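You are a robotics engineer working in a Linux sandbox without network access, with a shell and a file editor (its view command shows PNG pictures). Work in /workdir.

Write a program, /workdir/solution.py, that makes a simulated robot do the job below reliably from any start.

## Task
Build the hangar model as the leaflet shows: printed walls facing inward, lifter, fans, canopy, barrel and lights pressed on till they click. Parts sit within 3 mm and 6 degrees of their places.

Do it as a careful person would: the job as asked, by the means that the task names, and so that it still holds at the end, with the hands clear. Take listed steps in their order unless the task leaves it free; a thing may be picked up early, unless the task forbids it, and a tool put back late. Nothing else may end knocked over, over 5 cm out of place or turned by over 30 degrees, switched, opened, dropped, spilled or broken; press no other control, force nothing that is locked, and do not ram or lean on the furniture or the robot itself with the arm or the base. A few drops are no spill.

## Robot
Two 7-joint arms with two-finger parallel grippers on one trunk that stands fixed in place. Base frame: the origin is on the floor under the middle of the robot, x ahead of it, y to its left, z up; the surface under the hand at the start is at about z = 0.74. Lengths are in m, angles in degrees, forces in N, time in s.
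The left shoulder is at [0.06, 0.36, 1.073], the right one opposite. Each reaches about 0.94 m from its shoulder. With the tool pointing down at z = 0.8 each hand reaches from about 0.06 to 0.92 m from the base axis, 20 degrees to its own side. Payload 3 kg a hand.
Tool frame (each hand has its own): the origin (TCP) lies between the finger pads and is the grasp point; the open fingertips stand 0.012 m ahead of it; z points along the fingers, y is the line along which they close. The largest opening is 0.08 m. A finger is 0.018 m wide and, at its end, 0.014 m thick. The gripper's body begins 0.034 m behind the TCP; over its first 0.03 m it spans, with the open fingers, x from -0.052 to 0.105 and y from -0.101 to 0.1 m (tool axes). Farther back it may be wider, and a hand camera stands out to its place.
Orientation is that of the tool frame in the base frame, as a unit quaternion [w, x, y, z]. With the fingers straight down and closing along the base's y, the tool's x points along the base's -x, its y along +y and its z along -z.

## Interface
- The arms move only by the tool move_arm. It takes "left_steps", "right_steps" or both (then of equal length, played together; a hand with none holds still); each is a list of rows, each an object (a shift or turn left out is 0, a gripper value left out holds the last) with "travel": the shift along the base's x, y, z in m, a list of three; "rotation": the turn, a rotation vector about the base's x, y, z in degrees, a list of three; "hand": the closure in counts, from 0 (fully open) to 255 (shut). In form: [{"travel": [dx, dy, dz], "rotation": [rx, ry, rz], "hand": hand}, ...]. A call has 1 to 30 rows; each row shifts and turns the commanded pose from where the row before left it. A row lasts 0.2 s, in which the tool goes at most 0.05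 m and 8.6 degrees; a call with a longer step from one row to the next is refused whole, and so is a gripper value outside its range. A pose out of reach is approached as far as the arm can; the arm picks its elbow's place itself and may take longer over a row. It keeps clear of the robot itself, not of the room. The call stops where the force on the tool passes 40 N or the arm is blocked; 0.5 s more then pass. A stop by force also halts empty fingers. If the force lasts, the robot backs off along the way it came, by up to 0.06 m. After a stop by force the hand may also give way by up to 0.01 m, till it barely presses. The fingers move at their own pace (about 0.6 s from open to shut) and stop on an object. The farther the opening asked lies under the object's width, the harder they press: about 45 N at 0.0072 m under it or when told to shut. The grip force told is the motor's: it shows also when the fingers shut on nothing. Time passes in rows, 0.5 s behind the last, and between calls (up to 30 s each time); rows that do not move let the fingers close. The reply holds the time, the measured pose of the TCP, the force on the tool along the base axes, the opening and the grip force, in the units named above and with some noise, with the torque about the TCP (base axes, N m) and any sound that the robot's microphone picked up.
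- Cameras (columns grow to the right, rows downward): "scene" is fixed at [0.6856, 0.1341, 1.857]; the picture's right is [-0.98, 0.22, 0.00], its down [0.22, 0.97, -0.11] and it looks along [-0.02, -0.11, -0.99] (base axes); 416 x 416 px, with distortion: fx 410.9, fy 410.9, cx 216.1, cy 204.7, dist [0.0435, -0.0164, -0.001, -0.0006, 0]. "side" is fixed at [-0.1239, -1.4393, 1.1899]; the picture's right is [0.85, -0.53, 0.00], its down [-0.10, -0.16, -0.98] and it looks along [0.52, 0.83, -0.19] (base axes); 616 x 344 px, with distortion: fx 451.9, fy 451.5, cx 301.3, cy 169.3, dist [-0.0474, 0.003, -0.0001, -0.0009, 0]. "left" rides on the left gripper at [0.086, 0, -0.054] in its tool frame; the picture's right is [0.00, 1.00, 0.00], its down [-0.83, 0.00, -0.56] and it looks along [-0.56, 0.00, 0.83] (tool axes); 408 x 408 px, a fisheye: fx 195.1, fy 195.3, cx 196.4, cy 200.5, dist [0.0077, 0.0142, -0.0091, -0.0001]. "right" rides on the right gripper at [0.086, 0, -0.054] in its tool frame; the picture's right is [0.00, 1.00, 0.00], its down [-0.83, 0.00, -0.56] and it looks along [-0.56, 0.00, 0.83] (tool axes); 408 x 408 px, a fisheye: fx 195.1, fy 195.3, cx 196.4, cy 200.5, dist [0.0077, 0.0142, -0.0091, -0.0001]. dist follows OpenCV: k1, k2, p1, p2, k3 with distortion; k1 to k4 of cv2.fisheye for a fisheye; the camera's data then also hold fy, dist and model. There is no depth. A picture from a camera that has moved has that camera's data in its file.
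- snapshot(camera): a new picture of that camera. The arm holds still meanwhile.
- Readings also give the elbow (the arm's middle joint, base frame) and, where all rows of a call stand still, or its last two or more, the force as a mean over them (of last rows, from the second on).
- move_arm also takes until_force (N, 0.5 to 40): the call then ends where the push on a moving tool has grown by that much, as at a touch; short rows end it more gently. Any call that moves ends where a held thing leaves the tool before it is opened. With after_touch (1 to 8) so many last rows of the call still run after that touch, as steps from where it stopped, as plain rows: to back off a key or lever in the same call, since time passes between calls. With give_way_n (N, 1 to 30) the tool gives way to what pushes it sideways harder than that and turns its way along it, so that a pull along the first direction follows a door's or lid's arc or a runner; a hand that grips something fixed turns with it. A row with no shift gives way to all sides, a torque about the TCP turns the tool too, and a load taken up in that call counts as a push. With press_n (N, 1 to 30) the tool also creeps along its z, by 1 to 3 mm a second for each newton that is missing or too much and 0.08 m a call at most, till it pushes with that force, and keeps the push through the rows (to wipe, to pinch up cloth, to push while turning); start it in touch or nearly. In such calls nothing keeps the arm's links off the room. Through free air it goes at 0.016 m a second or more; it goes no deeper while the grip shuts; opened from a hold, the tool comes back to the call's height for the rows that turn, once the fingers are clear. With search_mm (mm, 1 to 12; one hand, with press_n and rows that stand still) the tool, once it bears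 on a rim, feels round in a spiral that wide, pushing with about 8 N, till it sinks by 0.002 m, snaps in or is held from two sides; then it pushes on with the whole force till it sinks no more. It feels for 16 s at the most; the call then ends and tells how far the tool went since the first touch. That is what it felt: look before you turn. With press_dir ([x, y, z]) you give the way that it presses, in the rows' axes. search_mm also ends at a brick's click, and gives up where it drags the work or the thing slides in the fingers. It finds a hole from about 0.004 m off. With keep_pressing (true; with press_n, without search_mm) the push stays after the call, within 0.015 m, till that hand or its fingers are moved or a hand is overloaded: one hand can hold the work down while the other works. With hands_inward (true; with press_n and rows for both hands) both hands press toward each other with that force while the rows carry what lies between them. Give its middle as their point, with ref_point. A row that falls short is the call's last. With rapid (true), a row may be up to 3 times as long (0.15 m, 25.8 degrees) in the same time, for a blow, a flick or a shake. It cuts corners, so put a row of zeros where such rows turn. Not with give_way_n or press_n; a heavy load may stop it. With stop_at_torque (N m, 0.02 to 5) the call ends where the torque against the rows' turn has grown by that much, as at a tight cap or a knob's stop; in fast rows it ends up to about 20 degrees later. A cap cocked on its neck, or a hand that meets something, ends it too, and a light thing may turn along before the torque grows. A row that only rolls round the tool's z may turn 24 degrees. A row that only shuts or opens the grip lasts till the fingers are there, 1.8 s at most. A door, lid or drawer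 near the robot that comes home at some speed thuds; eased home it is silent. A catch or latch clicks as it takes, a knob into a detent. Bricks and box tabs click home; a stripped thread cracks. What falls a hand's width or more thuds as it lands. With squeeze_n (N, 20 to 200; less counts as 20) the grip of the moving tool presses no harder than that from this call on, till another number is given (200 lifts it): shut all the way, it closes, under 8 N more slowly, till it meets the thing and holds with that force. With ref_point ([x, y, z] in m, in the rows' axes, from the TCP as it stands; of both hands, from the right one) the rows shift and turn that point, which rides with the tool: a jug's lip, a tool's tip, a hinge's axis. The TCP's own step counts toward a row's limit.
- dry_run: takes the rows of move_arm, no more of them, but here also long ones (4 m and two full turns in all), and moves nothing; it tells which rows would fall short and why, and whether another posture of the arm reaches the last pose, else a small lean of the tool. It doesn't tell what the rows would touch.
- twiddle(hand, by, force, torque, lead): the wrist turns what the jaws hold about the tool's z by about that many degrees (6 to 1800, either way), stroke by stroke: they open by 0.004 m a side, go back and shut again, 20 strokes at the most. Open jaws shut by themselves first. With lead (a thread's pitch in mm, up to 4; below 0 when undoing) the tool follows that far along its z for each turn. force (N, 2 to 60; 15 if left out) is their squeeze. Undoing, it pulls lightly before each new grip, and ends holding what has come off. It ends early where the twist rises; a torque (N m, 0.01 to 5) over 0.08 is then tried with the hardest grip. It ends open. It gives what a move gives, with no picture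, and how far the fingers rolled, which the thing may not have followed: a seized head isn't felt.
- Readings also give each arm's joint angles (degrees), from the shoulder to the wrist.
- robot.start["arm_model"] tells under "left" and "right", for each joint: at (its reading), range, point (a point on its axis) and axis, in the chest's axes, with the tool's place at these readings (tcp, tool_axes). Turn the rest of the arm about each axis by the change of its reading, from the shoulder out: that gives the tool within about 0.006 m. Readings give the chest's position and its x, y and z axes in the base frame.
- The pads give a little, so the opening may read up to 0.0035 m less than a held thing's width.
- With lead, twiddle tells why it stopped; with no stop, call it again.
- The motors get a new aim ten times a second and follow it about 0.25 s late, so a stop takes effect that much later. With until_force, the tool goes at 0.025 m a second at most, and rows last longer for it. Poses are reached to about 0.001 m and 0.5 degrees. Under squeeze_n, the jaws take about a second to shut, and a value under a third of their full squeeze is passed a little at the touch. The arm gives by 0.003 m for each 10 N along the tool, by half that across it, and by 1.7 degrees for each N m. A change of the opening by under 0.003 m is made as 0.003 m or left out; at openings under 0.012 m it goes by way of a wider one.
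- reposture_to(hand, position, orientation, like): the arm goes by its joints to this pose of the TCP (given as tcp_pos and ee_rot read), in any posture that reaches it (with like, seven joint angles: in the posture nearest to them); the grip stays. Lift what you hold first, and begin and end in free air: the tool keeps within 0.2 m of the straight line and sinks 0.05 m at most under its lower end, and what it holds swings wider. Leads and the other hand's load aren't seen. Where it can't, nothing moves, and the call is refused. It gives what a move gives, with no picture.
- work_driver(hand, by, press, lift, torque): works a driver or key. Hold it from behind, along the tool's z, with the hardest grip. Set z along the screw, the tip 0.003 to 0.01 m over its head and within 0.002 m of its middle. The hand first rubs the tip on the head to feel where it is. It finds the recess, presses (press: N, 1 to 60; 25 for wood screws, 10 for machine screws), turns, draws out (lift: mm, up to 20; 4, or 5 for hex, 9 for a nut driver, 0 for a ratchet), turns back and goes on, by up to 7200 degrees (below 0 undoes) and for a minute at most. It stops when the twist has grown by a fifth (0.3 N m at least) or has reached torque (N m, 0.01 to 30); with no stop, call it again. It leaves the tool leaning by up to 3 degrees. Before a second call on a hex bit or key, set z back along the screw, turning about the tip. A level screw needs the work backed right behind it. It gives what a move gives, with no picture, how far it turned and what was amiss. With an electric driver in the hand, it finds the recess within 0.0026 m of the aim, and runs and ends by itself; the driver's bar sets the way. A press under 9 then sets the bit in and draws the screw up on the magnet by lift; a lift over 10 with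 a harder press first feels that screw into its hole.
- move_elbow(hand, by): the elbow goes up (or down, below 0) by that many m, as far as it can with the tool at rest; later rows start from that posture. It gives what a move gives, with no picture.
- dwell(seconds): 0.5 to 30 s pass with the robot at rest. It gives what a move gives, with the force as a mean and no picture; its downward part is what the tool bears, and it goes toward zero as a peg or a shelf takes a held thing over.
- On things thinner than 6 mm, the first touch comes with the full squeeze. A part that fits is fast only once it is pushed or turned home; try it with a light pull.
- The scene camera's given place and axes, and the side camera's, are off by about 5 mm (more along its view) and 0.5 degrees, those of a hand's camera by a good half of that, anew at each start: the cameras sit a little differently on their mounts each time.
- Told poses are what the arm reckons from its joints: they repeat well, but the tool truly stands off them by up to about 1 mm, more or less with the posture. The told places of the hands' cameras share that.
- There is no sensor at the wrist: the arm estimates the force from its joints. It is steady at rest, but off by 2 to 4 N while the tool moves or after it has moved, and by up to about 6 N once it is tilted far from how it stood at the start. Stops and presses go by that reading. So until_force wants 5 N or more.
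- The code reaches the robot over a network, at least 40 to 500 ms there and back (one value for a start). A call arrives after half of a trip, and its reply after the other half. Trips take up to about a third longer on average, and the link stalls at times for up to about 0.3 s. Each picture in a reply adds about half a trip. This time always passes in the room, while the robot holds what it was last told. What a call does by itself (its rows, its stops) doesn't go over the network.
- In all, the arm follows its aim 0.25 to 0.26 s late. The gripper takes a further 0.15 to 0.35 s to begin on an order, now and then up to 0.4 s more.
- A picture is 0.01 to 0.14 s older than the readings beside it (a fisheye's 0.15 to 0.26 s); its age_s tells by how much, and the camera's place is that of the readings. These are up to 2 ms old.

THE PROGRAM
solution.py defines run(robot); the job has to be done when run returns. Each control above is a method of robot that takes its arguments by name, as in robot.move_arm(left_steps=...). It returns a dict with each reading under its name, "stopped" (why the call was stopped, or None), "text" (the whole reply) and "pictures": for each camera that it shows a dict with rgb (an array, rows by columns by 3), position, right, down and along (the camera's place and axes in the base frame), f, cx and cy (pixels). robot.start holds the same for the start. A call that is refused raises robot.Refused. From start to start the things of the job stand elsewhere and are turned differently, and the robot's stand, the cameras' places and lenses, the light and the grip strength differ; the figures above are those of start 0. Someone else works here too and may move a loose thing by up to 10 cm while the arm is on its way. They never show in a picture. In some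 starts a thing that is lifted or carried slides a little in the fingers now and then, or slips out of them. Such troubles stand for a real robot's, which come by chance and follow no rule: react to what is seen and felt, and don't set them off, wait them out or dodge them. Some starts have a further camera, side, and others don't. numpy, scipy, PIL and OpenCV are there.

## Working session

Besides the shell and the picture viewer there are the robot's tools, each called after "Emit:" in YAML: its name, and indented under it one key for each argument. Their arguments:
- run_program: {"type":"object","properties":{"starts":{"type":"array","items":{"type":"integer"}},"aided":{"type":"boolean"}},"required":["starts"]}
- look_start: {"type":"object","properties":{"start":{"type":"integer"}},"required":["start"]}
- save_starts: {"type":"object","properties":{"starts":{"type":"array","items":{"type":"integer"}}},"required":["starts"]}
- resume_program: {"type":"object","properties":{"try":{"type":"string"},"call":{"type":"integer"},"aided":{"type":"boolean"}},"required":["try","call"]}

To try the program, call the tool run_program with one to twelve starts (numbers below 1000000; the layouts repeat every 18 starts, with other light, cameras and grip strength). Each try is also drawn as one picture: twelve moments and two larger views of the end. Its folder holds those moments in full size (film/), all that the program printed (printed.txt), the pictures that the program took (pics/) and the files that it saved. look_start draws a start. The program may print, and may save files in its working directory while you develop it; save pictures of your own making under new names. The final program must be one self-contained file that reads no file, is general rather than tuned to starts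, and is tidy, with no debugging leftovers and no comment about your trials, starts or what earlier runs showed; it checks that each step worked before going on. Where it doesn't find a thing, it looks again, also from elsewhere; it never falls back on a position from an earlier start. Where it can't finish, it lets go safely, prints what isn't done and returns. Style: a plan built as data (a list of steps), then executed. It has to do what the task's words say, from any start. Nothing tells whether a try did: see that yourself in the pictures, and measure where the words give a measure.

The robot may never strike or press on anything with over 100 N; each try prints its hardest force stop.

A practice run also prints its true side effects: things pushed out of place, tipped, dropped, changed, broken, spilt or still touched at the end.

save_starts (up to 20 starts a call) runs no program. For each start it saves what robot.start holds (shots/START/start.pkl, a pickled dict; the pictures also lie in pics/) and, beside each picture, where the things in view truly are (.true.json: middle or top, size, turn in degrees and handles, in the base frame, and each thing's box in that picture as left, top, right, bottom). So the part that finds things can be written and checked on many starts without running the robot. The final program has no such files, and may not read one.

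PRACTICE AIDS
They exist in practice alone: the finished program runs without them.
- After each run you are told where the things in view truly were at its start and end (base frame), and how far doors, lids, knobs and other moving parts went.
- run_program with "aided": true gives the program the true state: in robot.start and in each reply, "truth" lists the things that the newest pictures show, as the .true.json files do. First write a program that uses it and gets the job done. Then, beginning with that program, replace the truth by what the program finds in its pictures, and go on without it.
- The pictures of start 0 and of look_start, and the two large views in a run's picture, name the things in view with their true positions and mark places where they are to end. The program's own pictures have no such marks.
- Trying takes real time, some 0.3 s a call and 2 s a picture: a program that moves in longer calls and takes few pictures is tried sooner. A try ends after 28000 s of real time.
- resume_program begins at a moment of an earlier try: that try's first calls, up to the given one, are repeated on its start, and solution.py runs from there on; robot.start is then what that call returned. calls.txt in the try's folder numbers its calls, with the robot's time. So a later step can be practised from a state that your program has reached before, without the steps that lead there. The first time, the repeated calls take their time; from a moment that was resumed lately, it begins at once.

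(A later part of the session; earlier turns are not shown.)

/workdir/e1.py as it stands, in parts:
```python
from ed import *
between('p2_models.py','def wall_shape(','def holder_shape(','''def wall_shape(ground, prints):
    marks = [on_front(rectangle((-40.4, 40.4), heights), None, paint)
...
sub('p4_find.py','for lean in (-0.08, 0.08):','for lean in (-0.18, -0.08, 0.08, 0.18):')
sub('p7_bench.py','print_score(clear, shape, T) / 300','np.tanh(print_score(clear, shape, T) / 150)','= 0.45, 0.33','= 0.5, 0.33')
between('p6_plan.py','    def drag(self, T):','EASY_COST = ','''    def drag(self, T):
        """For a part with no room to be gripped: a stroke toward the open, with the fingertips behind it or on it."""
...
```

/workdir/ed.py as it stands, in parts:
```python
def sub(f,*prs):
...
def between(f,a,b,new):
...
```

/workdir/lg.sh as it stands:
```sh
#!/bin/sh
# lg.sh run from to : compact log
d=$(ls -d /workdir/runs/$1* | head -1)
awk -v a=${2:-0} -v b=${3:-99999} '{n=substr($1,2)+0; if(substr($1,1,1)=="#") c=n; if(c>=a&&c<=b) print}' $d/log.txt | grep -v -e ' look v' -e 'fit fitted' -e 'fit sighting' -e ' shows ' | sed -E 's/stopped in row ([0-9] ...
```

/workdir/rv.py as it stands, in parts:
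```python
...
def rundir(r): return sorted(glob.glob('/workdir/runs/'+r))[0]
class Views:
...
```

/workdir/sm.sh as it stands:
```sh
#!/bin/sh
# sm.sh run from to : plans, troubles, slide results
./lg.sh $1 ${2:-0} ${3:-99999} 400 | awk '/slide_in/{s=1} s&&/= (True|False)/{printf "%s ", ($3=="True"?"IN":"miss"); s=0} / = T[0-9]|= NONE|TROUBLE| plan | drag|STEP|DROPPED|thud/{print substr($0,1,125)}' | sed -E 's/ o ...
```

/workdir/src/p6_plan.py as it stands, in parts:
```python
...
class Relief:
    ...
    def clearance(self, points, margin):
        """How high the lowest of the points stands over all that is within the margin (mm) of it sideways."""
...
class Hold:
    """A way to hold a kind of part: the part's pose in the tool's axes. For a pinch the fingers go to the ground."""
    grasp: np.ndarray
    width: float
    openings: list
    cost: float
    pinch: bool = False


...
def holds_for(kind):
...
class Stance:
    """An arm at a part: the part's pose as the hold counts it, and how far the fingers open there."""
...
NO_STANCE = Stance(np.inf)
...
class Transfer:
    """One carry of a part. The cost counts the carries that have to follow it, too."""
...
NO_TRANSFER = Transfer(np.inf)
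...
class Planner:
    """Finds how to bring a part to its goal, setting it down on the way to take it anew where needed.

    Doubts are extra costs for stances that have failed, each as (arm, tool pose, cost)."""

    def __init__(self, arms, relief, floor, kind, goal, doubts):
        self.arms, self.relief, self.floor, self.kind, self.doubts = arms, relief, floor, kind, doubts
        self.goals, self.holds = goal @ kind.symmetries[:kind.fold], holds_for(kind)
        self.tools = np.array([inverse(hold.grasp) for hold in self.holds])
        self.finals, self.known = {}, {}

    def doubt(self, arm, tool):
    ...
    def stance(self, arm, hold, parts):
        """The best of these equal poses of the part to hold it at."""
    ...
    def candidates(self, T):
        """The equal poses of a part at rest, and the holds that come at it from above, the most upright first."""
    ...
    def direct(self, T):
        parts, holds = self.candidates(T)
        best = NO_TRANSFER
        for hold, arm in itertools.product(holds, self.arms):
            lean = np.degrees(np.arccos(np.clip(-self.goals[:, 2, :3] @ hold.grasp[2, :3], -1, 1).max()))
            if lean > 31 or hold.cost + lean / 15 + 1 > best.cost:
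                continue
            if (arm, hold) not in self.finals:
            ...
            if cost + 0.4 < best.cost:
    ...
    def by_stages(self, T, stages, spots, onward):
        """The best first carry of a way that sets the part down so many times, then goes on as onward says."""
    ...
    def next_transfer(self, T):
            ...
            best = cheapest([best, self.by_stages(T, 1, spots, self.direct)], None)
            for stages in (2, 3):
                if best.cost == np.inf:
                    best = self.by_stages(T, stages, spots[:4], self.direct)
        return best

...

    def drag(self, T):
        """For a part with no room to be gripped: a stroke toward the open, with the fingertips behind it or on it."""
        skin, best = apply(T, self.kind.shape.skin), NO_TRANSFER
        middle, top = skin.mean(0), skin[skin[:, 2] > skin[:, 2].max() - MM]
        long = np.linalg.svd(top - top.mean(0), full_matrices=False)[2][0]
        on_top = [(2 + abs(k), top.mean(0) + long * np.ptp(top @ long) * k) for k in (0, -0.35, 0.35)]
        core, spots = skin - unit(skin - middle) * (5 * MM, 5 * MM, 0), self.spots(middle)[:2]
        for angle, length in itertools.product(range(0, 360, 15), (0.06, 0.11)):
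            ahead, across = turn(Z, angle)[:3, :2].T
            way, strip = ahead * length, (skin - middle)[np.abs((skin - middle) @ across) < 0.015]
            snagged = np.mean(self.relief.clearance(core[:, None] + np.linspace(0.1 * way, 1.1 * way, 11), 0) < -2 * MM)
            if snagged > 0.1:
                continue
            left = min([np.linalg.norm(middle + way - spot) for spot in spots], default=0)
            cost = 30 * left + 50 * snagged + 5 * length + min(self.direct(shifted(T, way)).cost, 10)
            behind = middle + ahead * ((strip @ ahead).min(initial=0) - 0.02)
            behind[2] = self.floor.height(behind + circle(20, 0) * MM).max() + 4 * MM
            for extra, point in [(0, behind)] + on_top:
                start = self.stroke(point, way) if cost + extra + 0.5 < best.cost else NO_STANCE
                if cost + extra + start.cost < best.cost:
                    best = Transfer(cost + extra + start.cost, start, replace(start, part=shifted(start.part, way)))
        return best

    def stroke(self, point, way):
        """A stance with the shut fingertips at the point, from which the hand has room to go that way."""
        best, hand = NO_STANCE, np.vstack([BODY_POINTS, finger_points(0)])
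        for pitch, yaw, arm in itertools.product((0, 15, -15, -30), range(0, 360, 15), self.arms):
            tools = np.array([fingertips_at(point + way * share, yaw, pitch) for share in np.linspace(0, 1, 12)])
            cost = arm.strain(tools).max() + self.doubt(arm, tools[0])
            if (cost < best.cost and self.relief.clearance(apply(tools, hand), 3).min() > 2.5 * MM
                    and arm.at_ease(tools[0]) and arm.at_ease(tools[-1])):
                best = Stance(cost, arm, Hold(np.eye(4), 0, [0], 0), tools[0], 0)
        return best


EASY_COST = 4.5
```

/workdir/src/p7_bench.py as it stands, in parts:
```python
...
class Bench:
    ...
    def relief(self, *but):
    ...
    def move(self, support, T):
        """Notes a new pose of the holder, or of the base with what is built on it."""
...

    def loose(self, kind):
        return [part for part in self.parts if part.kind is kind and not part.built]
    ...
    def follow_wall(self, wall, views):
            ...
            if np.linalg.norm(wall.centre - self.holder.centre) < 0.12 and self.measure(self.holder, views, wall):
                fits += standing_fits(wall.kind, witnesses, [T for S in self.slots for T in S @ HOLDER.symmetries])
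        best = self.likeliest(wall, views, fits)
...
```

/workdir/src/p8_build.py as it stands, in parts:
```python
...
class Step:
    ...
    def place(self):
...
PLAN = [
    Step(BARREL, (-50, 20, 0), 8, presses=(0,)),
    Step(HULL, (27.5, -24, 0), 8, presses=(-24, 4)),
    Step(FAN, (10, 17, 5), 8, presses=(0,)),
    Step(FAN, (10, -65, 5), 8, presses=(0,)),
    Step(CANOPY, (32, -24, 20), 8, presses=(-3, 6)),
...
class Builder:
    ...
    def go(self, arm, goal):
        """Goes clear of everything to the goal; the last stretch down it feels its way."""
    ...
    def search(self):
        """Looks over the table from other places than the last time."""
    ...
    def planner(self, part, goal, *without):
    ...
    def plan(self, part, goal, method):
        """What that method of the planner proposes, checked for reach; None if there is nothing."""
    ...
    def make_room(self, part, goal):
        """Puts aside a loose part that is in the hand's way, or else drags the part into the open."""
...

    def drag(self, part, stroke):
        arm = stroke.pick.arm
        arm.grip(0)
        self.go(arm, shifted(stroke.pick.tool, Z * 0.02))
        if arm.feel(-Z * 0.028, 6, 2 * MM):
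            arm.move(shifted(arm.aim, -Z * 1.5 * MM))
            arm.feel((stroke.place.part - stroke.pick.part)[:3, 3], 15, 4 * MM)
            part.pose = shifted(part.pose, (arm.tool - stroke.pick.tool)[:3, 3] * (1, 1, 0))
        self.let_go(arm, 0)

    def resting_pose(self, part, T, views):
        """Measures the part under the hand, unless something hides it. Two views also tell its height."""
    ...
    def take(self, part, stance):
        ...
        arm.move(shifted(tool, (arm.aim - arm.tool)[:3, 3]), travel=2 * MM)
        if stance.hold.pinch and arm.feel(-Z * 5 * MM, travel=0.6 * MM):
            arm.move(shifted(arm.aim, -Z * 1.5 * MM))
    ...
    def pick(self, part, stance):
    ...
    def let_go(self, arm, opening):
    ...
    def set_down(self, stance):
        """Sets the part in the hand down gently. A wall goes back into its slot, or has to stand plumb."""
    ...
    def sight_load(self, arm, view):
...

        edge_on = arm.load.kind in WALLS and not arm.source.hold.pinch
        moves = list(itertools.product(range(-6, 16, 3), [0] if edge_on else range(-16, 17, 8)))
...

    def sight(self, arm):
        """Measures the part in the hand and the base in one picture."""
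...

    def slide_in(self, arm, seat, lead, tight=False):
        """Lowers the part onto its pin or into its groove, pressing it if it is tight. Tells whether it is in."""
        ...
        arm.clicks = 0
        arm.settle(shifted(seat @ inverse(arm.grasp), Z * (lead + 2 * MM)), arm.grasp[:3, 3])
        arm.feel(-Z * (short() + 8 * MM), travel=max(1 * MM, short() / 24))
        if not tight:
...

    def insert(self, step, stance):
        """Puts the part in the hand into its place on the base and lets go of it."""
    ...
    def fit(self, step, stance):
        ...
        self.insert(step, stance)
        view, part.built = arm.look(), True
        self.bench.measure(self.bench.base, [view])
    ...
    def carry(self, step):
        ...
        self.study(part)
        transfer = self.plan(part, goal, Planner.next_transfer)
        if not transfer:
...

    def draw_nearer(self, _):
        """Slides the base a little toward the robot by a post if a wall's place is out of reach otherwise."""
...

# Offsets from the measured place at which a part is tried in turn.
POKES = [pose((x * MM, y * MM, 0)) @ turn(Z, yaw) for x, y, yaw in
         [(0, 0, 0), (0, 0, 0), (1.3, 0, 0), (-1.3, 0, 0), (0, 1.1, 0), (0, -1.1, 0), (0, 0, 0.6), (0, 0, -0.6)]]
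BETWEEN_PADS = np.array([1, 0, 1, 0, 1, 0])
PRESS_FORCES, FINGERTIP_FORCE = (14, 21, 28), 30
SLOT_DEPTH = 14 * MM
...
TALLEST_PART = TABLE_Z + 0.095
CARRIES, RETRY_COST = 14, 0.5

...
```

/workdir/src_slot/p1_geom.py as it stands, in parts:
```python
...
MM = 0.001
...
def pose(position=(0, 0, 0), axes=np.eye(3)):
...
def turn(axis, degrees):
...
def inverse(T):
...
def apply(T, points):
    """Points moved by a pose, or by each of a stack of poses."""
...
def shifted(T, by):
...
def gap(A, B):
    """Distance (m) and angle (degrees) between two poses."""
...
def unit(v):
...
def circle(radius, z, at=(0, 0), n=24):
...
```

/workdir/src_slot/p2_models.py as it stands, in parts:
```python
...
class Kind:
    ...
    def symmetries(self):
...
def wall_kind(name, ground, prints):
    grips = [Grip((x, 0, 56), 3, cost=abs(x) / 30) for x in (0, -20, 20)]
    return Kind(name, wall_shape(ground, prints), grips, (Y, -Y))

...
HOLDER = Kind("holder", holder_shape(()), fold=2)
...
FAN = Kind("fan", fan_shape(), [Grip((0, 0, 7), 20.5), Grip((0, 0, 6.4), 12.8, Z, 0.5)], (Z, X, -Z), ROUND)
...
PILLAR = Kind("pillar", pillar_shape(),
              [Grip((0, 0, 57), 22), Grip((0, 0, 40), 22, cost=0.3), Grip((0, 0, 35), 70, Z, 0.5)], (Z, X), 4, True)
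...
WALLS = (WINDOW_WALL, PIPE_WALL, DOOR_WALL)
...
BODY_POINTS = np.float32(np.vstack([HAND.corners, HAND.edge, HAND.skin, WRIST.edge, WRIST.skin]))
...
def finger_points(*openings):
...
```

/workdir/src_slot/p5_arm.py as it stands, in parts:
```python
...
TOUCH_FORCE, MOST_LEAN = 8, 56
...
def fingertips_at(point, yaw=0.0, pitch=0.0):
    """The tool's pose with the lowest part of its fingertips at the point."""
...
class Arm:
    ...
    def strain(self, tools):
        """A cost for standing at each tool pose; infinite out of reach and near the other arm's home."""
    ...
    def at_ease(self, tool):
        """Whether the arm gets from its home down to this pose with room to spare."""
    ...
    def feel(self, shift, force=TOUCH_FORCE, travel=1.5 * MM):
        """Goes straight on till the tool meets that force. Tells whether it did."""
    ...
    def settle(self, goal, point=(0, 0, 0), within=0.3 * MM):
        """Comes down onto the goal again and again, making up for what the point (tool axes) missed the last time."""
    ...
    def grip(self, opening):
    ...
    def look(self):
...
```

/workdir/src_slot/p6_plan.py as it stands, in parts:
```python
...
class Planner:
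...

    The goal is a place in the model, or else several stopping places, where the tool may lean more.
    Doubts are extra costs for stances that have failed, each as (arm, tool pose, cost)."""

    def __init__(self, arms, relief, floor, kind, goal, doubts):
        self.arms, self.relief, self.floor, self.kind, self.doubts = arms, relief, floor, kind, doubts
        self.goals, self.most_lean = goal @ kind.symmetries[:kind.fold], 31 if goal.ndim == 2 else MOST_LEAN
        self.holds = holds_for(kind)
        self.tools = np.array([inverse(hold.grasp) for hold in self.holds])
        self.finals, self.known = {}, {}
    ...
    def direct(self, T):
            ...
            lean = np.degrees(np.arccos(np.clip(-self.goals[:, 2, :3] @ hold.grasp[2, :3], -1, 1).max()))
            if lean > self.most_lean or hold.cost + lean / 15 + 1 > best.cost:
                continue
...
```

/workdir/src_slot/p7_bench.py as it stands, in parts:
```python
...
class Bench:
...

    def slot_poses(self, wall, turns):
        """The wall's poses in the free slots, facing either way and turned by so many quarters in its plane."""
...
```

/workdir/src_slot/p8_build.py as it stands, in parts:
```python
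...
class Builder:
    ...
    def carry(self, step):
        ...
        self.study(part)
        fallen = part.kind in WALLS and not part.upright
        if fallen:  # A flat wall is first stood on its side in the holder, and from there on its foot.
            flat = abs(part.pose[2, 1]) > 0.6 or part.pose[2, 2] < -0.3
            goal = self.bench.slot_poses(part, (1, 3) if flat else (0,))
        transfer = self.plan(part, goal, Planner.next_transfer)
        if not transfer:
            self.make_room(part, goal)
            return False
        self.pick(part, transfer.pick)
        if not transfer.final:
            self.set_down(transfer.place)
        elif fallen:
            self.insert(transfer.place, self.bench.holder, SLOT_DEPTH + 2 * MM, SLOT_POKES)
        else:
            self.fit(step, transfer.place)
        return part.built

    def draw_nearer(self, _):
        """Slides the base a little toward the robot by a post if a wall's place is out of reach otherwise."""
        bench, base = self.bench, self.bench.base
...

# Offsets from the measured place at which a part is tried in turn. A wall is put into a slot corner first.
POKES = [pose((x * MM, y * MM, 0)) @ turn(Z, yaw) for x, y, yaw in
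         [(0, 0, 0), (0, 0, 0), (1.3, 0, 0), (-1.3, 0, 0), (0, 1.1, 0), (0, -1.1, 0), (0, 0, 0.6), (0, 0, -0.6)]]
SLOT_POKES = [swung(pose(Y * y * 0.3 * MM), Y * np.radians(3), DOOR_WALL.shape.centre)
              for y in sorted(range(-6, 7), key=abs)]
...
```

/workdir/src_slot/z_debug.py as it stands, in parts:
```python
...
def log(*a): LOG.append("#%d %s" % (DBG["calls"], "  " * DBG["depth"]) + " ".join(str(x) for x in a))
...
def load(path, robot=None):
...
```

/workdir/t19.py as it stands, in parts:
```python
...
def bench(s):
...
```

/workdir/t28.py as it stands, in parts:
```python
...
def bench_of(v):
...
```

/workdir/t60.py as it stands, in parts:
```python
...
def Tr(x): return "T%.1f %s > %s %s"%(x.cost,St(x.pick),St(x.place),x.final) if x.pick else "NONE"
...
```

```bash
cd /workdir && ./lg.sh 030_start71 545 553 190 | cut -c1-170; ./lg.sh 030_start71 685 693 190 | cut -c1-170; cat > t63.py <<'E'
exec(open('rv.py').read())
import re
for r in ('030_start71','030_start61','030_start64','030_start77','030_start63'):
    V=Views(r); L=open(rundir(r)+'/log.txt').read()
    for k,d in enumerate(V.raw[:-1]):
        if d['tag']=='set_down' and d['held'][0] in WALLS:
            n=d['held'][0].name.split()[0]; a=[t for t in d['truth'] or [] if n in t['name']]; b=[t for j in (1,2,3) if k+j<len(V.raw) for t in V.raw[k+j]['truth'] or [] if n in t['name']]
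            if not a or not b or np.ptp(a[0]['foot_top_z'])<0.05: continue
            T=d['tool']@d['held'][1]; c=d['call']; ld=re.search(r'load v%d \[(.*?)\]'%k,L)[1]; f=re.search(r'#%d +\. .*?F (\[.*?\])'%(c+2),L)[1]
            stop='stopped' in re.search(r'#%d +\. .*'%(c+2),L)[0]
            fall=(np.array(b[0]['centre'])-a[0]['centre'])@T[:3,1]/MM
            print(r[-2:],c,'side' if abs(T[2,2])<.5 else 'foot','tilt %.1f'%np.degrees(-T[2,1]),'sw',ld.split()[5],f,int(stop),'fall %.0f'%fall)
E
python3 t63.py
```

```text
#545 . r 6 [ 0. 0. 25.] -> [377.1 67.4 778. ] F [0.6, -0.8, -0.4] op66.9 
#545 set_down right(378.4 177.1 783.1 y-90.0 t45.0) c1.7 op80
#546 . r 30 [ 0.99 111.12 24.65] -> [379.2 178.1 802.8] F [0.5, 1.1, 0.5] op66.9 
#547 load v151 [-0.21 -0.11 0.12 | 0.04 -0.65 -0.02] True
#548 . r 3 [0. 0. 0.] uf=11 -> [378.9 178.2 802.9] F [1.7, 0.9, 1.6] op66.9 
#549 . r 14 [ 0. 0. -20.79] uf=6 -> [379. 178. 782.6] F [1.5, -0.7, 3.8] op66.9 
#549 let_go right 0.08
#550 . r 4 [0. 0. 0.] hand=0 -> [379. 178. 781.7] F [0.7, 0.4, 1.8] op79.8 
#551 . r 7 [ 0. 0. 48.] -> [378.9 177.8 829.5] F [2.0, 0.1, 0.8] op79.8 
#551 free_hands
#552 . r 6 [ 0. 0. 29.65] -> [378.9 178. 859.8] F [1.1, 0.3, -0.1] op79.8 
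#553 . r 24 [ 141.7 -538.39 273.09] -> [ 521. -360.1 1132.3] F [2.3, 0.1, 0.4] op79.8 ELBOW[0.071, -0.5261, 1.3541] 
#685 . l 30 [ -23.29 -211.26 23.5 ] -> [377.2 -78.4 831.4] F [0.6, -1.1, -1.3] op3.0 
#686 . l 3 [ 0. 0. -13.09] -> [378. -77.9 818.6] F [0.2, -0.3, -2.1] op3.0 
#687 load v184 [-0.02 -0.18 0.03 | -0.04 -0.07 -0.01] True
#688 . l 3 [0. 0. 0.] uf=11 -> [377.9 -77.8 818.6] F [0.4, -0.6, -1.7] op3.0 
#689 . l 15 [ 0. 0. -21.01] uf=6 -> [378.2 -78.3 798.9] F [-0.1, -1.7, -0.8] op3.0 STOP15 force
#689 let_go left 0.019
#690 . l 4 [0. 0. 0.] hand=194 -> [378.3 -78.3 798.9] F [0.1, -1.9, -1.4] op19.4 
#691 . l 7 [ 0. 0. 48.] -> [377.9 -77.9 846.9] F [-1.2, -1.4, -0.6] op19.4 
#691 free_hands
#692 . l 23 [141.41 437.68 286.1 ] -> [ 519.3 358.9 1132.8] F [0.4, 0.9, 0.3] op19.4 
#693 . l repo 0 0.0 hand=left position=[0.519856, 0.360124, 1.133] orientation=[0, 0, 1, 0] like=[2.210300274205657, -17.50322559212089, -1.991536417685461, 128.280591220
#693 study pipe wall(378.3 -81.5 740.8 y90.0 t0.3)
71 283 side tilt 0.1 sw 0.04 [0.0, -1.8, -2.6] 0 fall 0
71 311 foot tilt -0.4 sw -0.01 [0.0, -0.7, 6.4] 0 fall -36
71 345 side tilt -0.0 sw -0.53 [0.7, -0.6, -0.3] 0 fall 38
71 381 side tilt -0.1 sw -0.42 [2.2, -1.4, 0.9] 0 fall -0
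71 409 foot tilt 0.3 sw 0.39 [2.0, 0.9, 2.6] 1 fall 0
71 547 side tilt -0.3 sw -0.65 [1.5, -0.7, 3.8] 0 fall 37
71 583 side tilt -0.2 sw 0.01 [-0.7, -0.2, 0.6] 0 fall 44
71 621 side tilt 0.2 sw -0.62 [0.9, -0.3, 1.8] 1 fall -39
71 660 side tilt -0.1 sw -0.84 [1.5, 1.1, 3.9] 0 fall -2
71 687 foot tilt -0.4 sw -0.07 [-0.1, -1.7, -0.8] 1 fall -36
71 721 side tilt 0.1 sw -0.44 [2.0, -0.5, 1.6] 1 fall -46
71 757 side tilt -0.1 sw -0.84 [1.7, 0.0, 4.2] 0 fall -43
71 793 side tilt 0.0 sw -0.43 [0.1, -0.9, 1.8] 0 fall -45
71 834 side tilt -0.1 sw -0.55 [-0.2, -0.5, -2.7] 1 fall -46
71 870 side tilt -0.1 sw -0.67 [0.6, 0.1, 3.4] 0 fall -1
71 900 foot tilt -0.2 sw -0.06 [1.7, 1.2, 3.2] 0 fall 35
61 314 side tilt -0.2 sw -0.50 [1.4, 2.1, 6.6] 0 fall 45
61 350 side tilt -0.0 sw -0.43 [1.3, 1.5, 2.1] 1 fall -0
61 441 side tilt 0.2 sw -0.37 [-0.5, 2.9, 6.2] 0 fall 0
61 467 foot tilt -0.1 sw 0.12 [-0.1, 2.3, 2.6] 1 fall -1
61 562 side tilt 0.2 sw -0.76 [0.0, 4.1, 5.4] 0 fall -37
61 855 side tilt 0.1 sw -0.61 [1.2, 1.6, 3.9] 0 fall 46
61 891 side tilt 0.0 sw -0.24 [2.1, 2.1, 6.1] 1 fall 45
61 927 side tilt -0.2 sw -0.52 [1.4, 3.3, 4.4] 0 fall 42
61 963 side tilt -0.0 sw -0.26 [-2.1, 3.1, 6.6] 0 fall 43
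61 999 side tilt 0.2 sw -0.30 [0.7, 1.7, 2.9] 0 fall 0
61 1026 foot tilt -0.2 sw -0.15 [0.3, 2.2, 4.3] 1 fall -37
61 1130 side tilt 0.1 sw -0.82 [1.3, 2.7, 6.2] 0 fall -36
61 1166 side tilt -0.0 sw -0.72 [-0.2, 3.2, 1.0] 1 fall -0
61 1192 side tilt 0.1 sw -0.19 [-0.9, 2.7, 4.9] 0 fall 42
61 1283 side tilt -0.1 sw -1.08 [1.5, 2.3, 4.9] 1 fall 1
61 1311 foot tilt 0.3 sw -0.14 [-2.1, 0.4, 0.7] 1 fall 0
64 934 side tilt -0.1 sw 1.21 [-0.7, -0.4, 2.6] 0 fall 40
64 970 side tilt 0.1 sw -0.59 [1.7, -1.8, 3.1] 1 fall 1
64 996 foot tilt -0.4 sw 0.04 [-1.0, -1.2, 0.0] 1 fall 36
64 1031 side tilt 0.1 sw -0.16 [1.5, 0.0, 2.6] 1 fall 0
64 1059 foot tilt -0.0 sw -0.15 [-0.9, 0.8, -1.0] 1 fall 36
64 1094 side tilt 0.1 sw -0.32 [1.8, -1.0, 5.2] 0 fall -36
64 1130 side tilt 0.0 sw -0.19 [0.1, 0.2, 3.7] 0 fall 1
64 1158 foot tilt 0.1 sw 0.06 [-1.0, 1.3, 3.4] 0 fall 0
64 1219 side tilt -0.2 sw -0.62 [0.8, -0.3, 3.6] 1 fall -44
64 1257 side tilt 0.1 sw -1.02 [-1.1, 2.4, 2.3] 0 fall 35
64 1295 side tilt -0.1 sw -0.56 [1.3, -0.9, 3.2] 1 fall -16
64 1333 side tilt 0.0 sw -0.94 [-1.2, 2.0, 6.5] 0 fall -1
77 309 foot tilt -0.0 sw 0.00 [0.9, -1.7, 0.3] 0 fall -1
77 424 side tilt 0.1 sw -0.59 [0.2, 0.6, 3.3] 0 fall -2
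77 543 foot tilt -0.2 sw -0.18 [1.5, -1.1, -0.6] 1 fall -36
77 606 side tilt -0.0 sw -0.50 [0.2, -2.1, 2.0] 0 fall -45
77 642 side tilt -0.3 sw -0.69 [1.8, -0.6, 2.2] 0 fall 39
77 678 side tilt -0.2 sw -0.95 [1.2, 0.3, 1.8] 0 fall 1
77 706 foot tilt 0.0 sw 0.07 [-0.5, -0.9, 1.1] 1 fall -1
77 902 side tilt -0.3 sw -0.74 [-0.2, -2.2, 1.4] 1 fall -46
77 937 side tilt 0.1 sw -0.72 [1.8, -2.2, 1.2] 0 fall -42
77 973 side tilt -0.1 sw -0.86 [0.3, -2.6, 3.6] 0 fall -1
77 1004 foot tilt 0.2 sw -0.27 [0.3, -0.6, 1.2] 0 fall 1
77 1119 side tilt -0.3 sw -0.88 [1.1, -2.3, 2.1] 0 fall 1
77 1147 foot tilt 0.0 sw -0.16 [1.2, -1.5, -0.6] 1 fall -1
63 399 side tilt -0.1 sw -0.63 [-0.6, -3.7, 0.3] 0 fall 45
63 435 side tilt 0.1 sw -0.55 [-1.5, -2.5, 1.7] 0 fall 43
63 470 side tilt 0.3 sw -0.34 [-1.3, -3.2, -0.8] 1 fall -1
63 498 foot tilt 0.1 sw -0.52 [1.3, -0.8, 2.5] 1 fall 36
63 534 side tilt 0.1 sw -0.27 [-0.4, -0.1, 1.7] 1 fall 0
63 564 foot tilt 0.0 sw -0.11 [1.0, -1.0, 2.2] 0 fall 1
```

```bash
cd /workdir; python3 t62.py 030_start64 door | cut -c1-900; ./sm.sh 030_start64 215 745 | cut -c1-110 | awk 'NR<14'; python3 t62.py 030_start64 window; ./sm.sh 030_start64 1345 2000 | cut -c1-110; python3 t62.py 030_start63 window;  python3 t62.py 030_start71 window; grep "fit measure base" runs/030_start71/log.txt | awk '{k=int(substr($8,2)); if((k-l)^2>1) print $1,$5,$6,$8; l=k}'
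```

```text
030_start64 door #219 v66(646 185 y-90 t0 z756+68) #248 v72(676 118 y-90 t84 z750+88) #257 TROUBLE #742 TROUBLE #769 TROUBLE #796 TROUBLE #823 TROUBLE #850 TROUBLE #877 TROUBLE
#219 STEP 10 door wall(47.5, 60, 0) clock 468
#229 plan door wall(646.0 184.7 755.9 y-89.9 t0.0) (723.3 -136.9 765.6 y-90.0 t0.3) next_transfer
#233 = T4.2 right(646.0 164.7 822.4 y-89.9 t0.0) c1.8 > right(723.4 -157.2 832.0 y-90.0 t0.3) c1.4 True 0.4s
#243 . r 4 [0. 0. 0.] hand=191 -> [676.9 35.2 928.8] F [0.6, 0.7, -0.7].4 thud 
#244 DROPPED
#257 TROUBLE the door wall isn't where it was
#724 plan door wall(178.2 -391.7 769.4 y90.0 t63.5) (723.5 -137.1 765.3 y-90.0 t0.2) next_transfer
#724 plan door wall(178.2 -391.7 769.4 y90.0 t63.5) (723.5 -137.1 765.3 y-90.0 t0.2) drag
#742 TROUBLE there is no way to take the door wall
030_start64 window #1343 v387(750 186 y-90 t0 z756+68) #1364 v392(743 116 y-90 t20 z750+91) #1382 drag #1395 v399(712 124 y-91 t90 z750+29) #1408 drag #1421 v405(694 126 y-83 t92 z750+30) #1447 v413H(694 125 y-83 t91 z750+30) #1457 v414(694 125 y-83 t91 z750+30) #1483 v422H(694 125 y-83 t91 z750+30) #1493 v423(694 125 y-83 t91 z750+30) #1510 v428H(694 125 y-83 t91 z750+30) #1520 v429(694 125 y-83 t91 z750+30) #1536 insert #1546 v436(694 125 y-83 t91 z750+30)
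#1347 plan window wall(749.7 185.3 756.2 y-90.1 t0.0) (723.7 -42.0 765.5 y-90.0 t0.2) next_transfer
#1349 = T2.4 left(749.7 185.3 818.2 y89.9 t0.0) c0.8 > left(723.6 -42.1 827.5 y90.0 t0.2) c1.6 True 0.2s
#1359 . l 4 [0. 0. 0.] hand=191 -> [742.6 124.6 930.9] F [0.3, 1.6, -0.7].2 thud 
#1360 DROPPED
#1380 plan window wall(633.1 89.0 750.5 y178.0 t69.5) (723.5 -42.3 765.6 y-90.0 t0.0) next_transfer
#1380 plan window wall(633.1 89.0 750.5 y178.0 t69.5) (723.5 -42.3 765.6 y-90.0 t0.0) drag
#1382 = T13.8 left(695.3 120.8 766.0 y150.0 t0.0) c0.6 > left(585.3 120.8 766.0 y150.0 t0.0) c0.6 False 1.1s
#1382 drag window wall(633.1 89.0 750.5 y178.0 t69.5) T13.8 left(695.3 120.8 766.0 y150.0 t0.0) c0.6 > left(58
#1406 plan window wall(623.1 147.1 773.1 y3.5 t70.8) (723.5 -42.3 765.6 y-90.0 t0.0) next_transfer
#1406 plan window wall(623.1 147.1 773.1 y3.5 t70.8) (723.5 -42.3 765.6 y-90.0 t0.0) drag
#1408 = T13.6 left(686.3 115.0 766.0 y120.0 t0.0) c0.7 > left(576.3 115.0 766.0 y120.0 t0.0) c0.7 False 1.0s
#1408 drag window wall(623.1 147.1 773.1 y3.5 t70.8) T13.6 left(686.3 115.0 766.0 y120.0 t0.0) c0.7 > left(576
#1432 plan window wall(607.8 77.4 752.2 y-167.7 t85.4) (723.5 -42.3 765.6 y-90.0 t0.0) next_transfer
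#1434 = T13.0 left(580.2 104.8 770.1 y8.4 t41.0) c2.9 > left(450.9 139.5 801.8 y45.0 t50.0) c2.1 False 15.0s
#1468 plan window wall(435.4 73.4 741.5 y-134.3 t90.0) (723.5 -42.3 765.6 y-90.0 t0.0) next_transfer
#1470 = T11.9 left(412.6 98.7 756.8 y-134.3 t45.0) c2.2 > left(387.8 244.5 783.1 y45.0 t45.0) c2.1 False 7.1s
#1497 plan window wall(353.7 256.3 780.7 y-104.8 t89.9) (723.5 -42.3 765.6 y-90.0 t0.0) next_transfer
#1499 = T6.6 left(395.3 215.0 783.0 y135.0 t49.9) c1.8 > left(442.2 128.6 799.2 y-0.0 t40.0) c1.9 False 1.9s
#1524 plan window wall(440.4 129.5 740.2 y179.9 t0.2) (723.5 -42.3 765.6 y-90.0 t0.0) next_transfer
#1528 = T1.5 right(440.6 129.6 802.2 y179.9 t0.2) c0.7 > right(723.4 -42.3 827.6 y-90.0 t0.0) c0.8 True 0.2s
IN 
030_start63 window #598 v162(800 335 y-90 t0 z756+68) #624 v168(841 331 y-73 t110 z742+36) #640 drag #653 v175(845 323 y-72 t110 z741+35) #659 drag #671 v178(849 315 y-73 t110 z740+35) #677 drag #690 v181(852 302 y-78 t97 z746+14) #696 drag #708 v184(852 299 y-77 t97 z746+14) #714 drag #726 v187(856 282 y-72 t97 z745+15) #730 TROUBLE
030_start71 window #909 v236(750 285 y-90 t0 z756+68) #930 v241(795 266 y-90 t98 z748+12) #946 drag #958 v248(796 212 y-89 t98 z748+12) #964 drag #976 v251(794 210 y-91 t98 z748+12) #989 drag #1002 v257(793 209 y-92 t98 z748+12) #1015 drag #1028 v263(790 206 y-96 t97 z748+13) #1041 drag #1053 v269(787 204 y-99 t91 z750+9) #1073 drag #1086 v278(785 173 y-98 t90 z750+3) #1092 drag #1104 v281(785 170 y-98 t90 z750+3) #1110 drag #1123 v284(785 144 y-100 t90 z750+3) #1136 drag #1148 v290(784 142 y-100 t90 z750+3) #1154 drag #1168 v293(781 124 y-104 t90 z750+3) #1172 TROUBLE #1233 drag #1248 v318(772 169 y-92 t90 z750+3) #1261 drag
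#106 (662.8 9.8 y-90.0
```

```bash
cd /workdir && for r in "030_start71 940 1165" "030_start61 684 800" "030_start63 636 720"; do echo $r; ./lg.sh $r 260 | awk '/ drag [a-z]+ wall/{s=1; sub(/.*T[0-9.]+ /,""); gsub(/ c[0-9.]+ op0/,""); printf "\n%s ", $0} s&&/uf=6/{sub(/.*->/,""); printf "| %s", substr($0,1,22)} s&&/uf=15/{sub(/.*->/,""); sub(/op0.0/,""); printf "| %s", $0; s=0}'; echo; done
```

```text
030_start71 940 1165

left(794.9 326.3 766.0 y180.0 t0.0) > left(794.9 266.3 766.0 y180.0 t0.0) False |  [794.5 327.1 762.3] F|  [794.5 268.2 762.3] F [1.0, 6.9, 4.7]  
left(765.9 215.4 772.4 y120.0 t0.0) > left(659.6 186.9 772.4 y120.0 t0.0) False |  [765.6 215.5 770.1] F|  [659.2 187.4 768. ] F [0.5, 0.8, -0.5]  
left(764.1 214.4 772.7 y105.0 t0.0) > left(657.9 185.9 772.7 y105.0 t0.0) False |  [764.8 213.9 770. ] F|  [657.9 185.4 767.9] F [3.8, 2.1, 0.4]  
left(763.3 214.9 772.3 y75.0 t0.0) > left(657.0 186.4 772.3 y75.0 t0.0) False |  [764.8 214.6 769.8] F|  [658.6 186.6 768.2] F [2.0, 0.3, 1.8]  
left(760.8 208.2 772.8 y60.0 t0.0) > left(650.8 208.2 772.8 y60.0 t0.0) False |  [760.2 207.8 769.2] F|  [651.4 207.6 767.8] F [1.9, 2.4, 0.4]  
left(787.0 266.8 766.0 y150.0 t0.0) > left(787.0 206.8 766.0 y150.0 t0.0) False |  [786.5 267.1 762.6] F|  [786.6 230.3 762.3] F [-0.1, -0.2, 4.8]  STOP11 force
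left(784.8 236.3 766.0 y180.0 t0.0) > left(784.8 176.3 766.0 y180.0 t0.0) False |  [784.2 236.4 762.4] F|  [784.3 225.3 762.6] F [2.2, -0.6, 3.3]  STOP4 force
left(784.8 232.0 766.0 y-165.0 t0.0) > left(784.8 172.0 766.0 y-165.0 t0.0) False |  [785.4 232.5 762.4] F|  [786.9 200.5 762.4] F [3.7, 0.5, 5.5]  STOP11 force
left(795.0 206.3 767.9 y180.0 t15.0) > left(795.0 146.3 767.9 y180.0 t15.0) False |  [796.3 205.6 764.4] F|  [797.1 193.4 764.3] F [3.2, 0.5, 2.3]  STOP6 force
left(788.8 204.4 766.0 y165.0 t0.0) > left(788.8 144.4 766.0 y165.0 t0.0) False |  [788.7 205.3 762.5] F|  [789.7 176.1 762.5] F [3.4, 1.4, 2.0]  STOP10 force
030_start61 684 800

left(710.4 261.1 785.4 y180.0 t0.0) > left(600.4 261.1 785.4 y180.0 t0.0) False |  [710.9 260.6 786.3] F|  [601.1 260.5 784.4] F [0.9, 1.1, -0.1]  
left(653.3 261.8 795.5 y165.0 t0.0) > left(547.1 233.3 795.5 y165.0 t0.0) False |  [652.8 261.4 787.3] F
left(647.5 265.7 791.2 y150.0 t0.0) > left(552.3 210.7 791.2 y150.0 t0.0) False |  [647.6 264.5 786.2] F|  [552.3 208.7 784.8] F [1.3, 2.1, 0.4]  
left(612.1 317.8 767.9 y180.0 t15.0) > left(596.5 259.9 767.9 y180.0 t15.0) False |  [612.4 316.6 764.9] F|  [609.1 304.1 764.6] F [-2.4, -0.4, 4.5]  STOP6 force
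left(623.7 252.8 773.6 y180.0 t15.0) > left(517.4 224.4 773.6 y180.0 t15.0) False |  [624. 252.1 774.1] F |  [517.8 224.3 772.1] F [1.4, 2.5, -0.1]  
left(612.6 310.8 766.0 y180.0 t0.0) > left(597.0 252.9 766.0 y180.0 t0.0) False |  [612.8 311.4 763. ] F
030_start63 636 720

left(846.9 399.5 767.9 y180.0 t15.0) > left(846.9 339.5 767.9 y180.0 t15.0) False |  [847.5 400.2 764.2] F|  [847.6 385.9 764.1] F [0.5, -3.5, 1.6]  STOP5 force
left(849.8 394.7 767.9 y-150.0 t15.0) > left(849.8 334.7 767.9 y-150.0 t15.0) False |  [848.9 395.6 764.1] F|  [849.2 374.5 764.1] F [1.2, -4.3, 1.5]  STOP7 force
left(853.4 380.5 767.9 y150.0 t15.0) > left(853.4 320.5 767.9 y150.0 t15.0) False |  [852.7 380.2 764. ] F|  [852.6 362.9 763.9] F [1.3, -4.1, 1.2]  STOP6 force
left(857.3 366.8 767.9 y180.0 t15.0) > left(857.3 306.8 767.9 y180.0 t15.0) False |  [858.3 365.8 764.1] F|  [858. 359.3 763.9] F [1.5, -2.4, 0.6]  STOP4 force
left(857.0 367.5 767.9 y-150.0 t15.0) > left(857.0 307.5 767.9 y-150.0 t15.0) False |  [856.5 366.6 764. ] F|  [857.3 342.5 764. ] F [1.6, -4.3, 1.3]  STOP8 force
```

```bash
cd /workdir; grep -H -E "^#[0-9]+ +drag " runs/01[3-9]_*/log.txt runs/02[0-5]_*/log.txt | cut -c6-100; diff src_slot/p8_build.py src/p8_build.py | grep -c .
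```

```text
018_start29/log.txt:#396   drag pillar(826.9 198.2 750.8 y-46.7 t90.0) T12.7 left(843.9 196.6 7
019_start38/log.txt:#410   drag pillar(835.1 218.9 751.2 y-64.1 t90.0) T12.1 left(873.9 224.6 7
019_start49/log.txt:#681   drag rail(835.0 -264.3 750.3 y-90.0 t0.0) T6.4 right(869.7 -233.3 77
019_start49/log.txt:#706   drag rail(835.0 -264.3 750.3 y-90.1 t0.0) T6.4 right(869.7 -233.3 77
019_start49/log.txt:#731   drag rail(835.2 -264.4 750.3 y-90.1 t0.0) T6.4 right(869.9 -233.4 77
019_start49/log.txt:#756   drag rail(835.5 -264.9 750.3 y-90.2 t0.0) T6.4 right(870.2 -233.9 77
019_start49/log.txt:#781   drag rail(835.5 -264.8 750.2 y-90.2 t0.0) T6.4 right(870.3 -233.9 77
019_start49/log.txt:#806   drag rail(836.2 -264.7 750.3 y-90.1 t0.0) T6.4 right(870.9 -233.8 77
019_start49/log.txt:#831   drag rail(836.4 -264.3 750.3 y-90.2 t0.0) T6.4 right(871.2 -233.4 77
019_start49/log.txt:#856   drag rail(836.3 -264.8 750.3 y-90.2 t0.0) T6.4 right(871.1 -233.8 77
019_start49/log.txt:#881   drag rail(836.4 -264.9 750.1 y-90.2 t0.0) T6.4 right(871.2 -234.0 77
019_start49/log.txt:#906   drag rail(836.1 -265.2 750.2 y-90.2 t0.0) T6.4 right(870.9 -234.3 77
020_start44/log.txt:#239   drag fan(824.3 -340.8 740.1 y78.3 t0.0) T3.9 right(829.9 -340.8 766.
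022_start56/log.txt:#438   drag pillar(835.1 217.8 751.5 y-38.2 t90.0) T12.1 left(873.9 223.5 7
025_start61/log.txt:#202   drag fan(825.4 -268.8 740.1 y90.9 t0.0) T6.5 right(831.0 -268.8 766.
025_start65/log.txt:#405   drag pillar(827.6 198.1 750.9 y-62.2 t90.0) T12.8 left(844.6 196.4 7
88
```

```bash
cd /workdir && python3 - <<'E'
from ed import *
between('p6_plan.py','    def drag(self, T):','EASY_COST = ','''    def drag(self, T):
        """For a part with no room to be gripped: a stroke toward the open, with the fingertips on it or behind it."""
        skin, best = apply(T, self.kind.shape.skin), NO_TRANSFER
        middle, top = skin.mean(0), skin[skin[:, 2] > skin[:, 2].max() - MM]
        long = np.linalg.svd(top - top.mean(0), full_matrices=False)[2][0]
        on_top = [(abs(k), top.mean(0) + long * np.ptp(top @ long) * k) for k in (0, -0.35, 0.35)]
        core, spots = skin - unit(skin - middle) * (3 * MM, 3 * MM, 0), self.spots(middle)[:2]
        for angle, length in itertools.product(range(0, 360, 15), (0.06, 0.11)):
            ahead, across = turn(Z, angle)[:3, :2].T
            way, strip = ahead * length, skin[np.abs((skin - middle) @ across) < 0.015]
            snagged = np.mean(self.relief.clearance(core[:, None] + np.linspace(0.1 * way, 1.1 * way, 11), 0) < -2 * MM)
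            if snagged > 0.1:
                continue
            left = min([np.linalg.norm(middle + way - spot) for spot in spots], default=0)
            cost = 20 * left + 50 * snagged + 15 * length + min(self.direct(shifted(T, way)).cost, 10)
            behind = middle + ahead * (((strip - middle) @ ahead).min() - 0.02)
            behind[2] += 3 * MM - self.relief.clearance(np.linspace(behind, behind + way, 12), 15)
            points = on_top * (self.kind not in WALLS) + [(3, behind)] * int(behind[2] < strip[:, 2].max() + MM)
            for extra, point in points:
                start = self.stroke(point, way, point is behind) if cost + extra + 0.5 < best.cost else NO_STANCE
                if cost + extra + start.cost < best.cost:
                    best = Transfer(cost + extra + start.cost, start, replace(start, part=shifted(start.part, way)))
        return best

    def stroke(self, point, way, low):
        """A stance with the shut fingertips at the point, from which the hand has room to go that way."""
        best, hand = NO_STANCE, np.vstack([BODY_POINTS, finger_points(0)])
        tried = sum(gap(fingertips_at(point), T)[0] < 0.015 for _, T, _ in self.doubts)
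        for pitch, yaw, arm in itertools.product((0, 15, -15, -30), range(0, 360, 15), self.arms):
            tools = np.array([fingertips_at(point + way * share, yaw, pitch) for share in np.linspace(0, 1, 12)])
            cost = arm.strain(tools).max() + self.doubt(arm, tools[0]) + 4 * tried
            if (cost < best.cost and self.relief.clearance(apply(tools, hand), 3).min() > 2.5 * MM
                    and arm.at_ease(tools[0]) and arm.at_ease(tools[-1])):
                best = Stance(cost, arm, Hold(np.eye(4), 0, [0], 0, low), tools[0], 0)
        return best


''')
sub('p6_plan.py','''For a pinch the fingers go to the ground."""''','''In a low one the fingertips skim the ground."""''','    pinch: bool = False','    low: bool = False')
sub('p8_build.py','stance.hold.pinch','stance.hold.low','arm.source.hold.pinch','arm.source.hold.low')
between('p8_build.py','    def drag(self','    def resting_pose','''    def drag(self, part, stroke):
        arm, low = stroke.pick.arm, stroke.pick.hold.low
        arm.grip(0)
        self.go(arm, shifted(stroke.pick.tool, Z * 0.02))
        if arm.feel(-Z * (0.023 if low else 0.028), 6, 2 * MM) or low:
            arm.move(shifted(arm.aim, Z * (1.3 if low else -1.5) * MM))
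            arm.feel((stroke.place.tool - stroke.pick.tool)[:3, 3], 25 if low else 15, 4 * MM)
            part.pose = shifted(part.pose, (arm.tool - stroke.pick.tool)[:3, 3] * (1, 1, 0))
        self.let_go(arm, 0)

''')
E
./build.sh; cat > t64.py <<'E'
exec(open('t60.py').read().split("for i in eval")[0])
for r,c,kind in (('025_start61',202,FAN),('025_start65',405,PILLAR),('022_start56',438,PILLAR),('020_start44',239,FAN)):
    V=Views(r); k=max(k for k in range(len(V)) if V.raw[k]['call']<c); b=bench_of(V[k])
    line=[l for l in open(rundir(r)+'/log.txt') if re.match(r'#%d +drag'%c,l)][0]; print(line.strip()[:190])
    xy=np.array([float(x) for x in line.split('(')[1].split()[:2]])*MM; w=min(b.loose(kind),key=lambda p:np.linalg.norm(p.pose[:2,3]-xy))
    B=load(sorted(glob.glob(rundir(r)+'/state0*'))[0]); B.bench=b; B.doubts=[]
    goal=b.base.pose@[s for s in PLAN if s.kind is kind][-1].place
    t0=time.time(); t=B.planner(w,goal).drag(w.pose); print('   new',Tr(t),t.pick and t.pick.hold.low,'%.0fs'%(time.time()-t0), Tr(B.planner(w,goal).next_transfer(shifted(w.pose,(t.place.tool-t.pick.tool)[:3,3])))[:6])
E
python3 t64.py
```

```text
#202   drag fan(825.4 -268.8 740.1 y90.9 t0.0) T6.5 right(831.0 -268.8 766.4 y180.0 t15.0) c0.0 op0 > right(861.0 -320.8 766.4 y180.0 t15.0) c0.0 op0 False
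   new T7.4 r(830.9 -268.6 766.4 y0.0 t15.0) > r(846.4 -326.6 766.4 y0.0 t15.0) False False 5s T3.3 r
#405   drag pillar(827.6 198.1 750.9 y-62.2 t90.0) T12.8 left(844.6 196.4 775.7 y-0.0 t15.0) c0.0 op0 > left(844.6 256.4 775.7 y-0.0 t15.0) c0.0 op0 False
   new T22.9 l(844.1 196.6 775.7 y180.0 t15.0) > l(844.1 256.6 775.7 y180.0 t15.0) False False 4s T9.7 l
#438   drag pillar(835.1 217.8 751.5 y-38.2 t90.0) T12.1 left(873.9 223.5 776.3 y150.0 t15.0) c0.0 op0 > left(873.9 283.5 776.3 y150.0 t15.0) c0.0 op0 False
   new T21.5 l(870.2 226.5 776.9 y180.0 t30.0) > l(854.7 168.6 776.9 y180.0 t30.0) False False 5s NONE
#239   drag fan(824.3 -340.8 740.1 y78.3 t0.0) T3.9 right(829.9 -340.8 766.4 y-180.0 t15.0) c0.0 op0 > right(829.9 -400.8 766.4 y-180.0 t15.0) c0.0 op0 False
   new T7.6 r(829.8 -340.8 766.4 y0.0 t15.0) > r(845.3 -282.9 766.4 y0.0 t15.0) False False 5s T2.6 r
```

```bash
cd /workdir && python3 - <<'E'
from ed import *
sub('p6_plan.py','''            left = min([np.linalg.norm(middle + way - spot) for spot in spots], default=0)
            cost = 20 * left + 50 * snagged + 15 * length + min(self.direct(shifted(T, way)).cost, 10)
''','''            cost = 50 * snagged + 10 * length + self.hemmed_in(shifted(T, way), spots)
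''','''    def drag(self, T):''','''    def hemmed_in(self, T, spots):
        """A cost for how hard the part is to grip there, how much stands round it and how far the open is."""
        (parts, holds), centre, grip = self.candidates(T), apply(T, self.kind.shape.centre), 10
        for hold, arm in itertools.product(holds, self.arms):
            if grip > 2:
                grip = min(grip, hold.cost + self.stance(arm, hold, parts).cost)
        around = np.vstack([circle(radius, 12) for radius in (30, 50, 70, 90)]) * MM + centre
        far = min([np.linalg.norm(centre - spot) for spot in spots], default=0)
        return grip + 10 * np.mean(self.relief.clearance(around[:, None], 7) < 0) + 15 * far

    def drag(self, T):''')
# slot as the goal for a fallen wall
sub('p6_plan.py','''            for stages in (2, 3):
                if best.cost == np.inf:
                    best = self.by_stages(T, stages, spots[:4], self.direct)
''','''            if best.cost == np.inf:
                best = self.by_stages(T, 2, spots[:4], self.direct)
''','''    Doubts are extra''','''    The goal is a place in the model, or else several stopping places, where the tool may lean more.
    Doubts are extra''','''        self.goals, self.holds = goal @ kind.symmetries[:kind.fold], holds_for(kind)
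''','''        self.goals, self.most_lean = goal @ kind.symmetries[:kind.fold], 31 if goal.ndim == 2 else MOST_LEAN
        self.holds = holds_for(kind)
''','lean > 31','lean > self.most_lean')
old=open('src_slot/p7_bench.py').read()
sub('p7_bench.py','    def loose(',old[old.index('    def slot_poses('):old.index('    def loose(')]+'    def loose(',
 '[T for S in self.slots for T in S @ HOLDER.symmetries])','self.slot_poses(wall, [0]))')
old=open('src_slot/p8_build.py').read()
def part(a,b): return old[old.index(a):old.index(b)]
between('p8_build.py','    def sight(self','    def slide_in',part('    def sight(self','    def slide_in'))
between('p8_build.py','    def insert(','        view, part.built = arm.look(), True',part('    def insert(','        view, part.built = arm.look(), True'))
sub('p8_build.py','BETWEEN_PADS =',part('SLOT_POKES =','BETWEEN_PADS =')+'BETWEEN_PADS =','tried in turn.','tried in turn. A wall is put into a slot corner first.',
'''        arm.settle(shifted(seat @ inverse(arm.grasp), Z * (lead + 2 * MM)), arm.grasp[:3, 3])
''','''        foot = np.zeros(3) if seat[2, 2] > 0.9 else arm.load.kind.shape.centre - 0.04 * seat[2, :3]
        arm.settle(shifted(seat @ inverse(arm.grasp), Z * (lead + 2 * MM)), apply(arm.grasp, foot))
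''','CARRIES, RETRY_COST = 14','CARRIES, RETRY_COST = 24')
between('p8_build.py','        transfer = self.plan(part, goal, Planner.next_transfer)','    def draw_nearer','''        fallen = part.kind in WALLS and not part.upright
        if fallen:  # A flat wall is first stood on its side, in a slot if the arm can, and then on its foot in a slot.
            goal, sides = self.bench.slot_poses(part, [0]), self.bench.slot_poses(part, [1, 3])
            if abs(part.pose[2, 1]) > 0.6 and self.planner(part, sides).next_transfer(part.pose).cost < np.inf:
                goal = sides
        transfer = self.plan(part, goal, Planner.next_transfer)
        if not transfer:
            self.make_room(part, goal)
            return False
        self.pick(part, transfer.pick)
        if not transfer.final:
            self.set_down(transfer.place)
        elif fallen:
            self.insert(transfer.place, self.bench.holder, SLOT_DEPTH + 2 * MM, SLOT_POKES)
        else:
            self.fit(step, transfer.place)
        return part.built

''')
sub('p2_models.py','grips, (Y, -Y))','grips, (Y, -Y, X, -X, Z))')
E
./build.sh; python3 t64.py | grep new
```

```text
   new T6.8 r(830.9 -268.6 766.4 y0.0 t15.0) > r(846.4 -326.6 766.4 y0.0 t15.0) False False 6s T3.3 r
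   new T12.6 l(844.1 196.6 775.7 y180.0 t15.0) > l(844.1 256.6 775.7 y180.0 t15.0) False False 6s T9.7 l
   new T11.8 l(870.2 226.5 776.9 y180.0 t30.0) > l(854.7 284.5 776.9 y180.0 t30.0) False False 7s T10.2 
   new T7.0 r(829.8 -340.8 766.4 y0.0 t15.0) > r(829.8 -400.8 766.4 y0.0 t15.0) False False 6s T2.1 r
```

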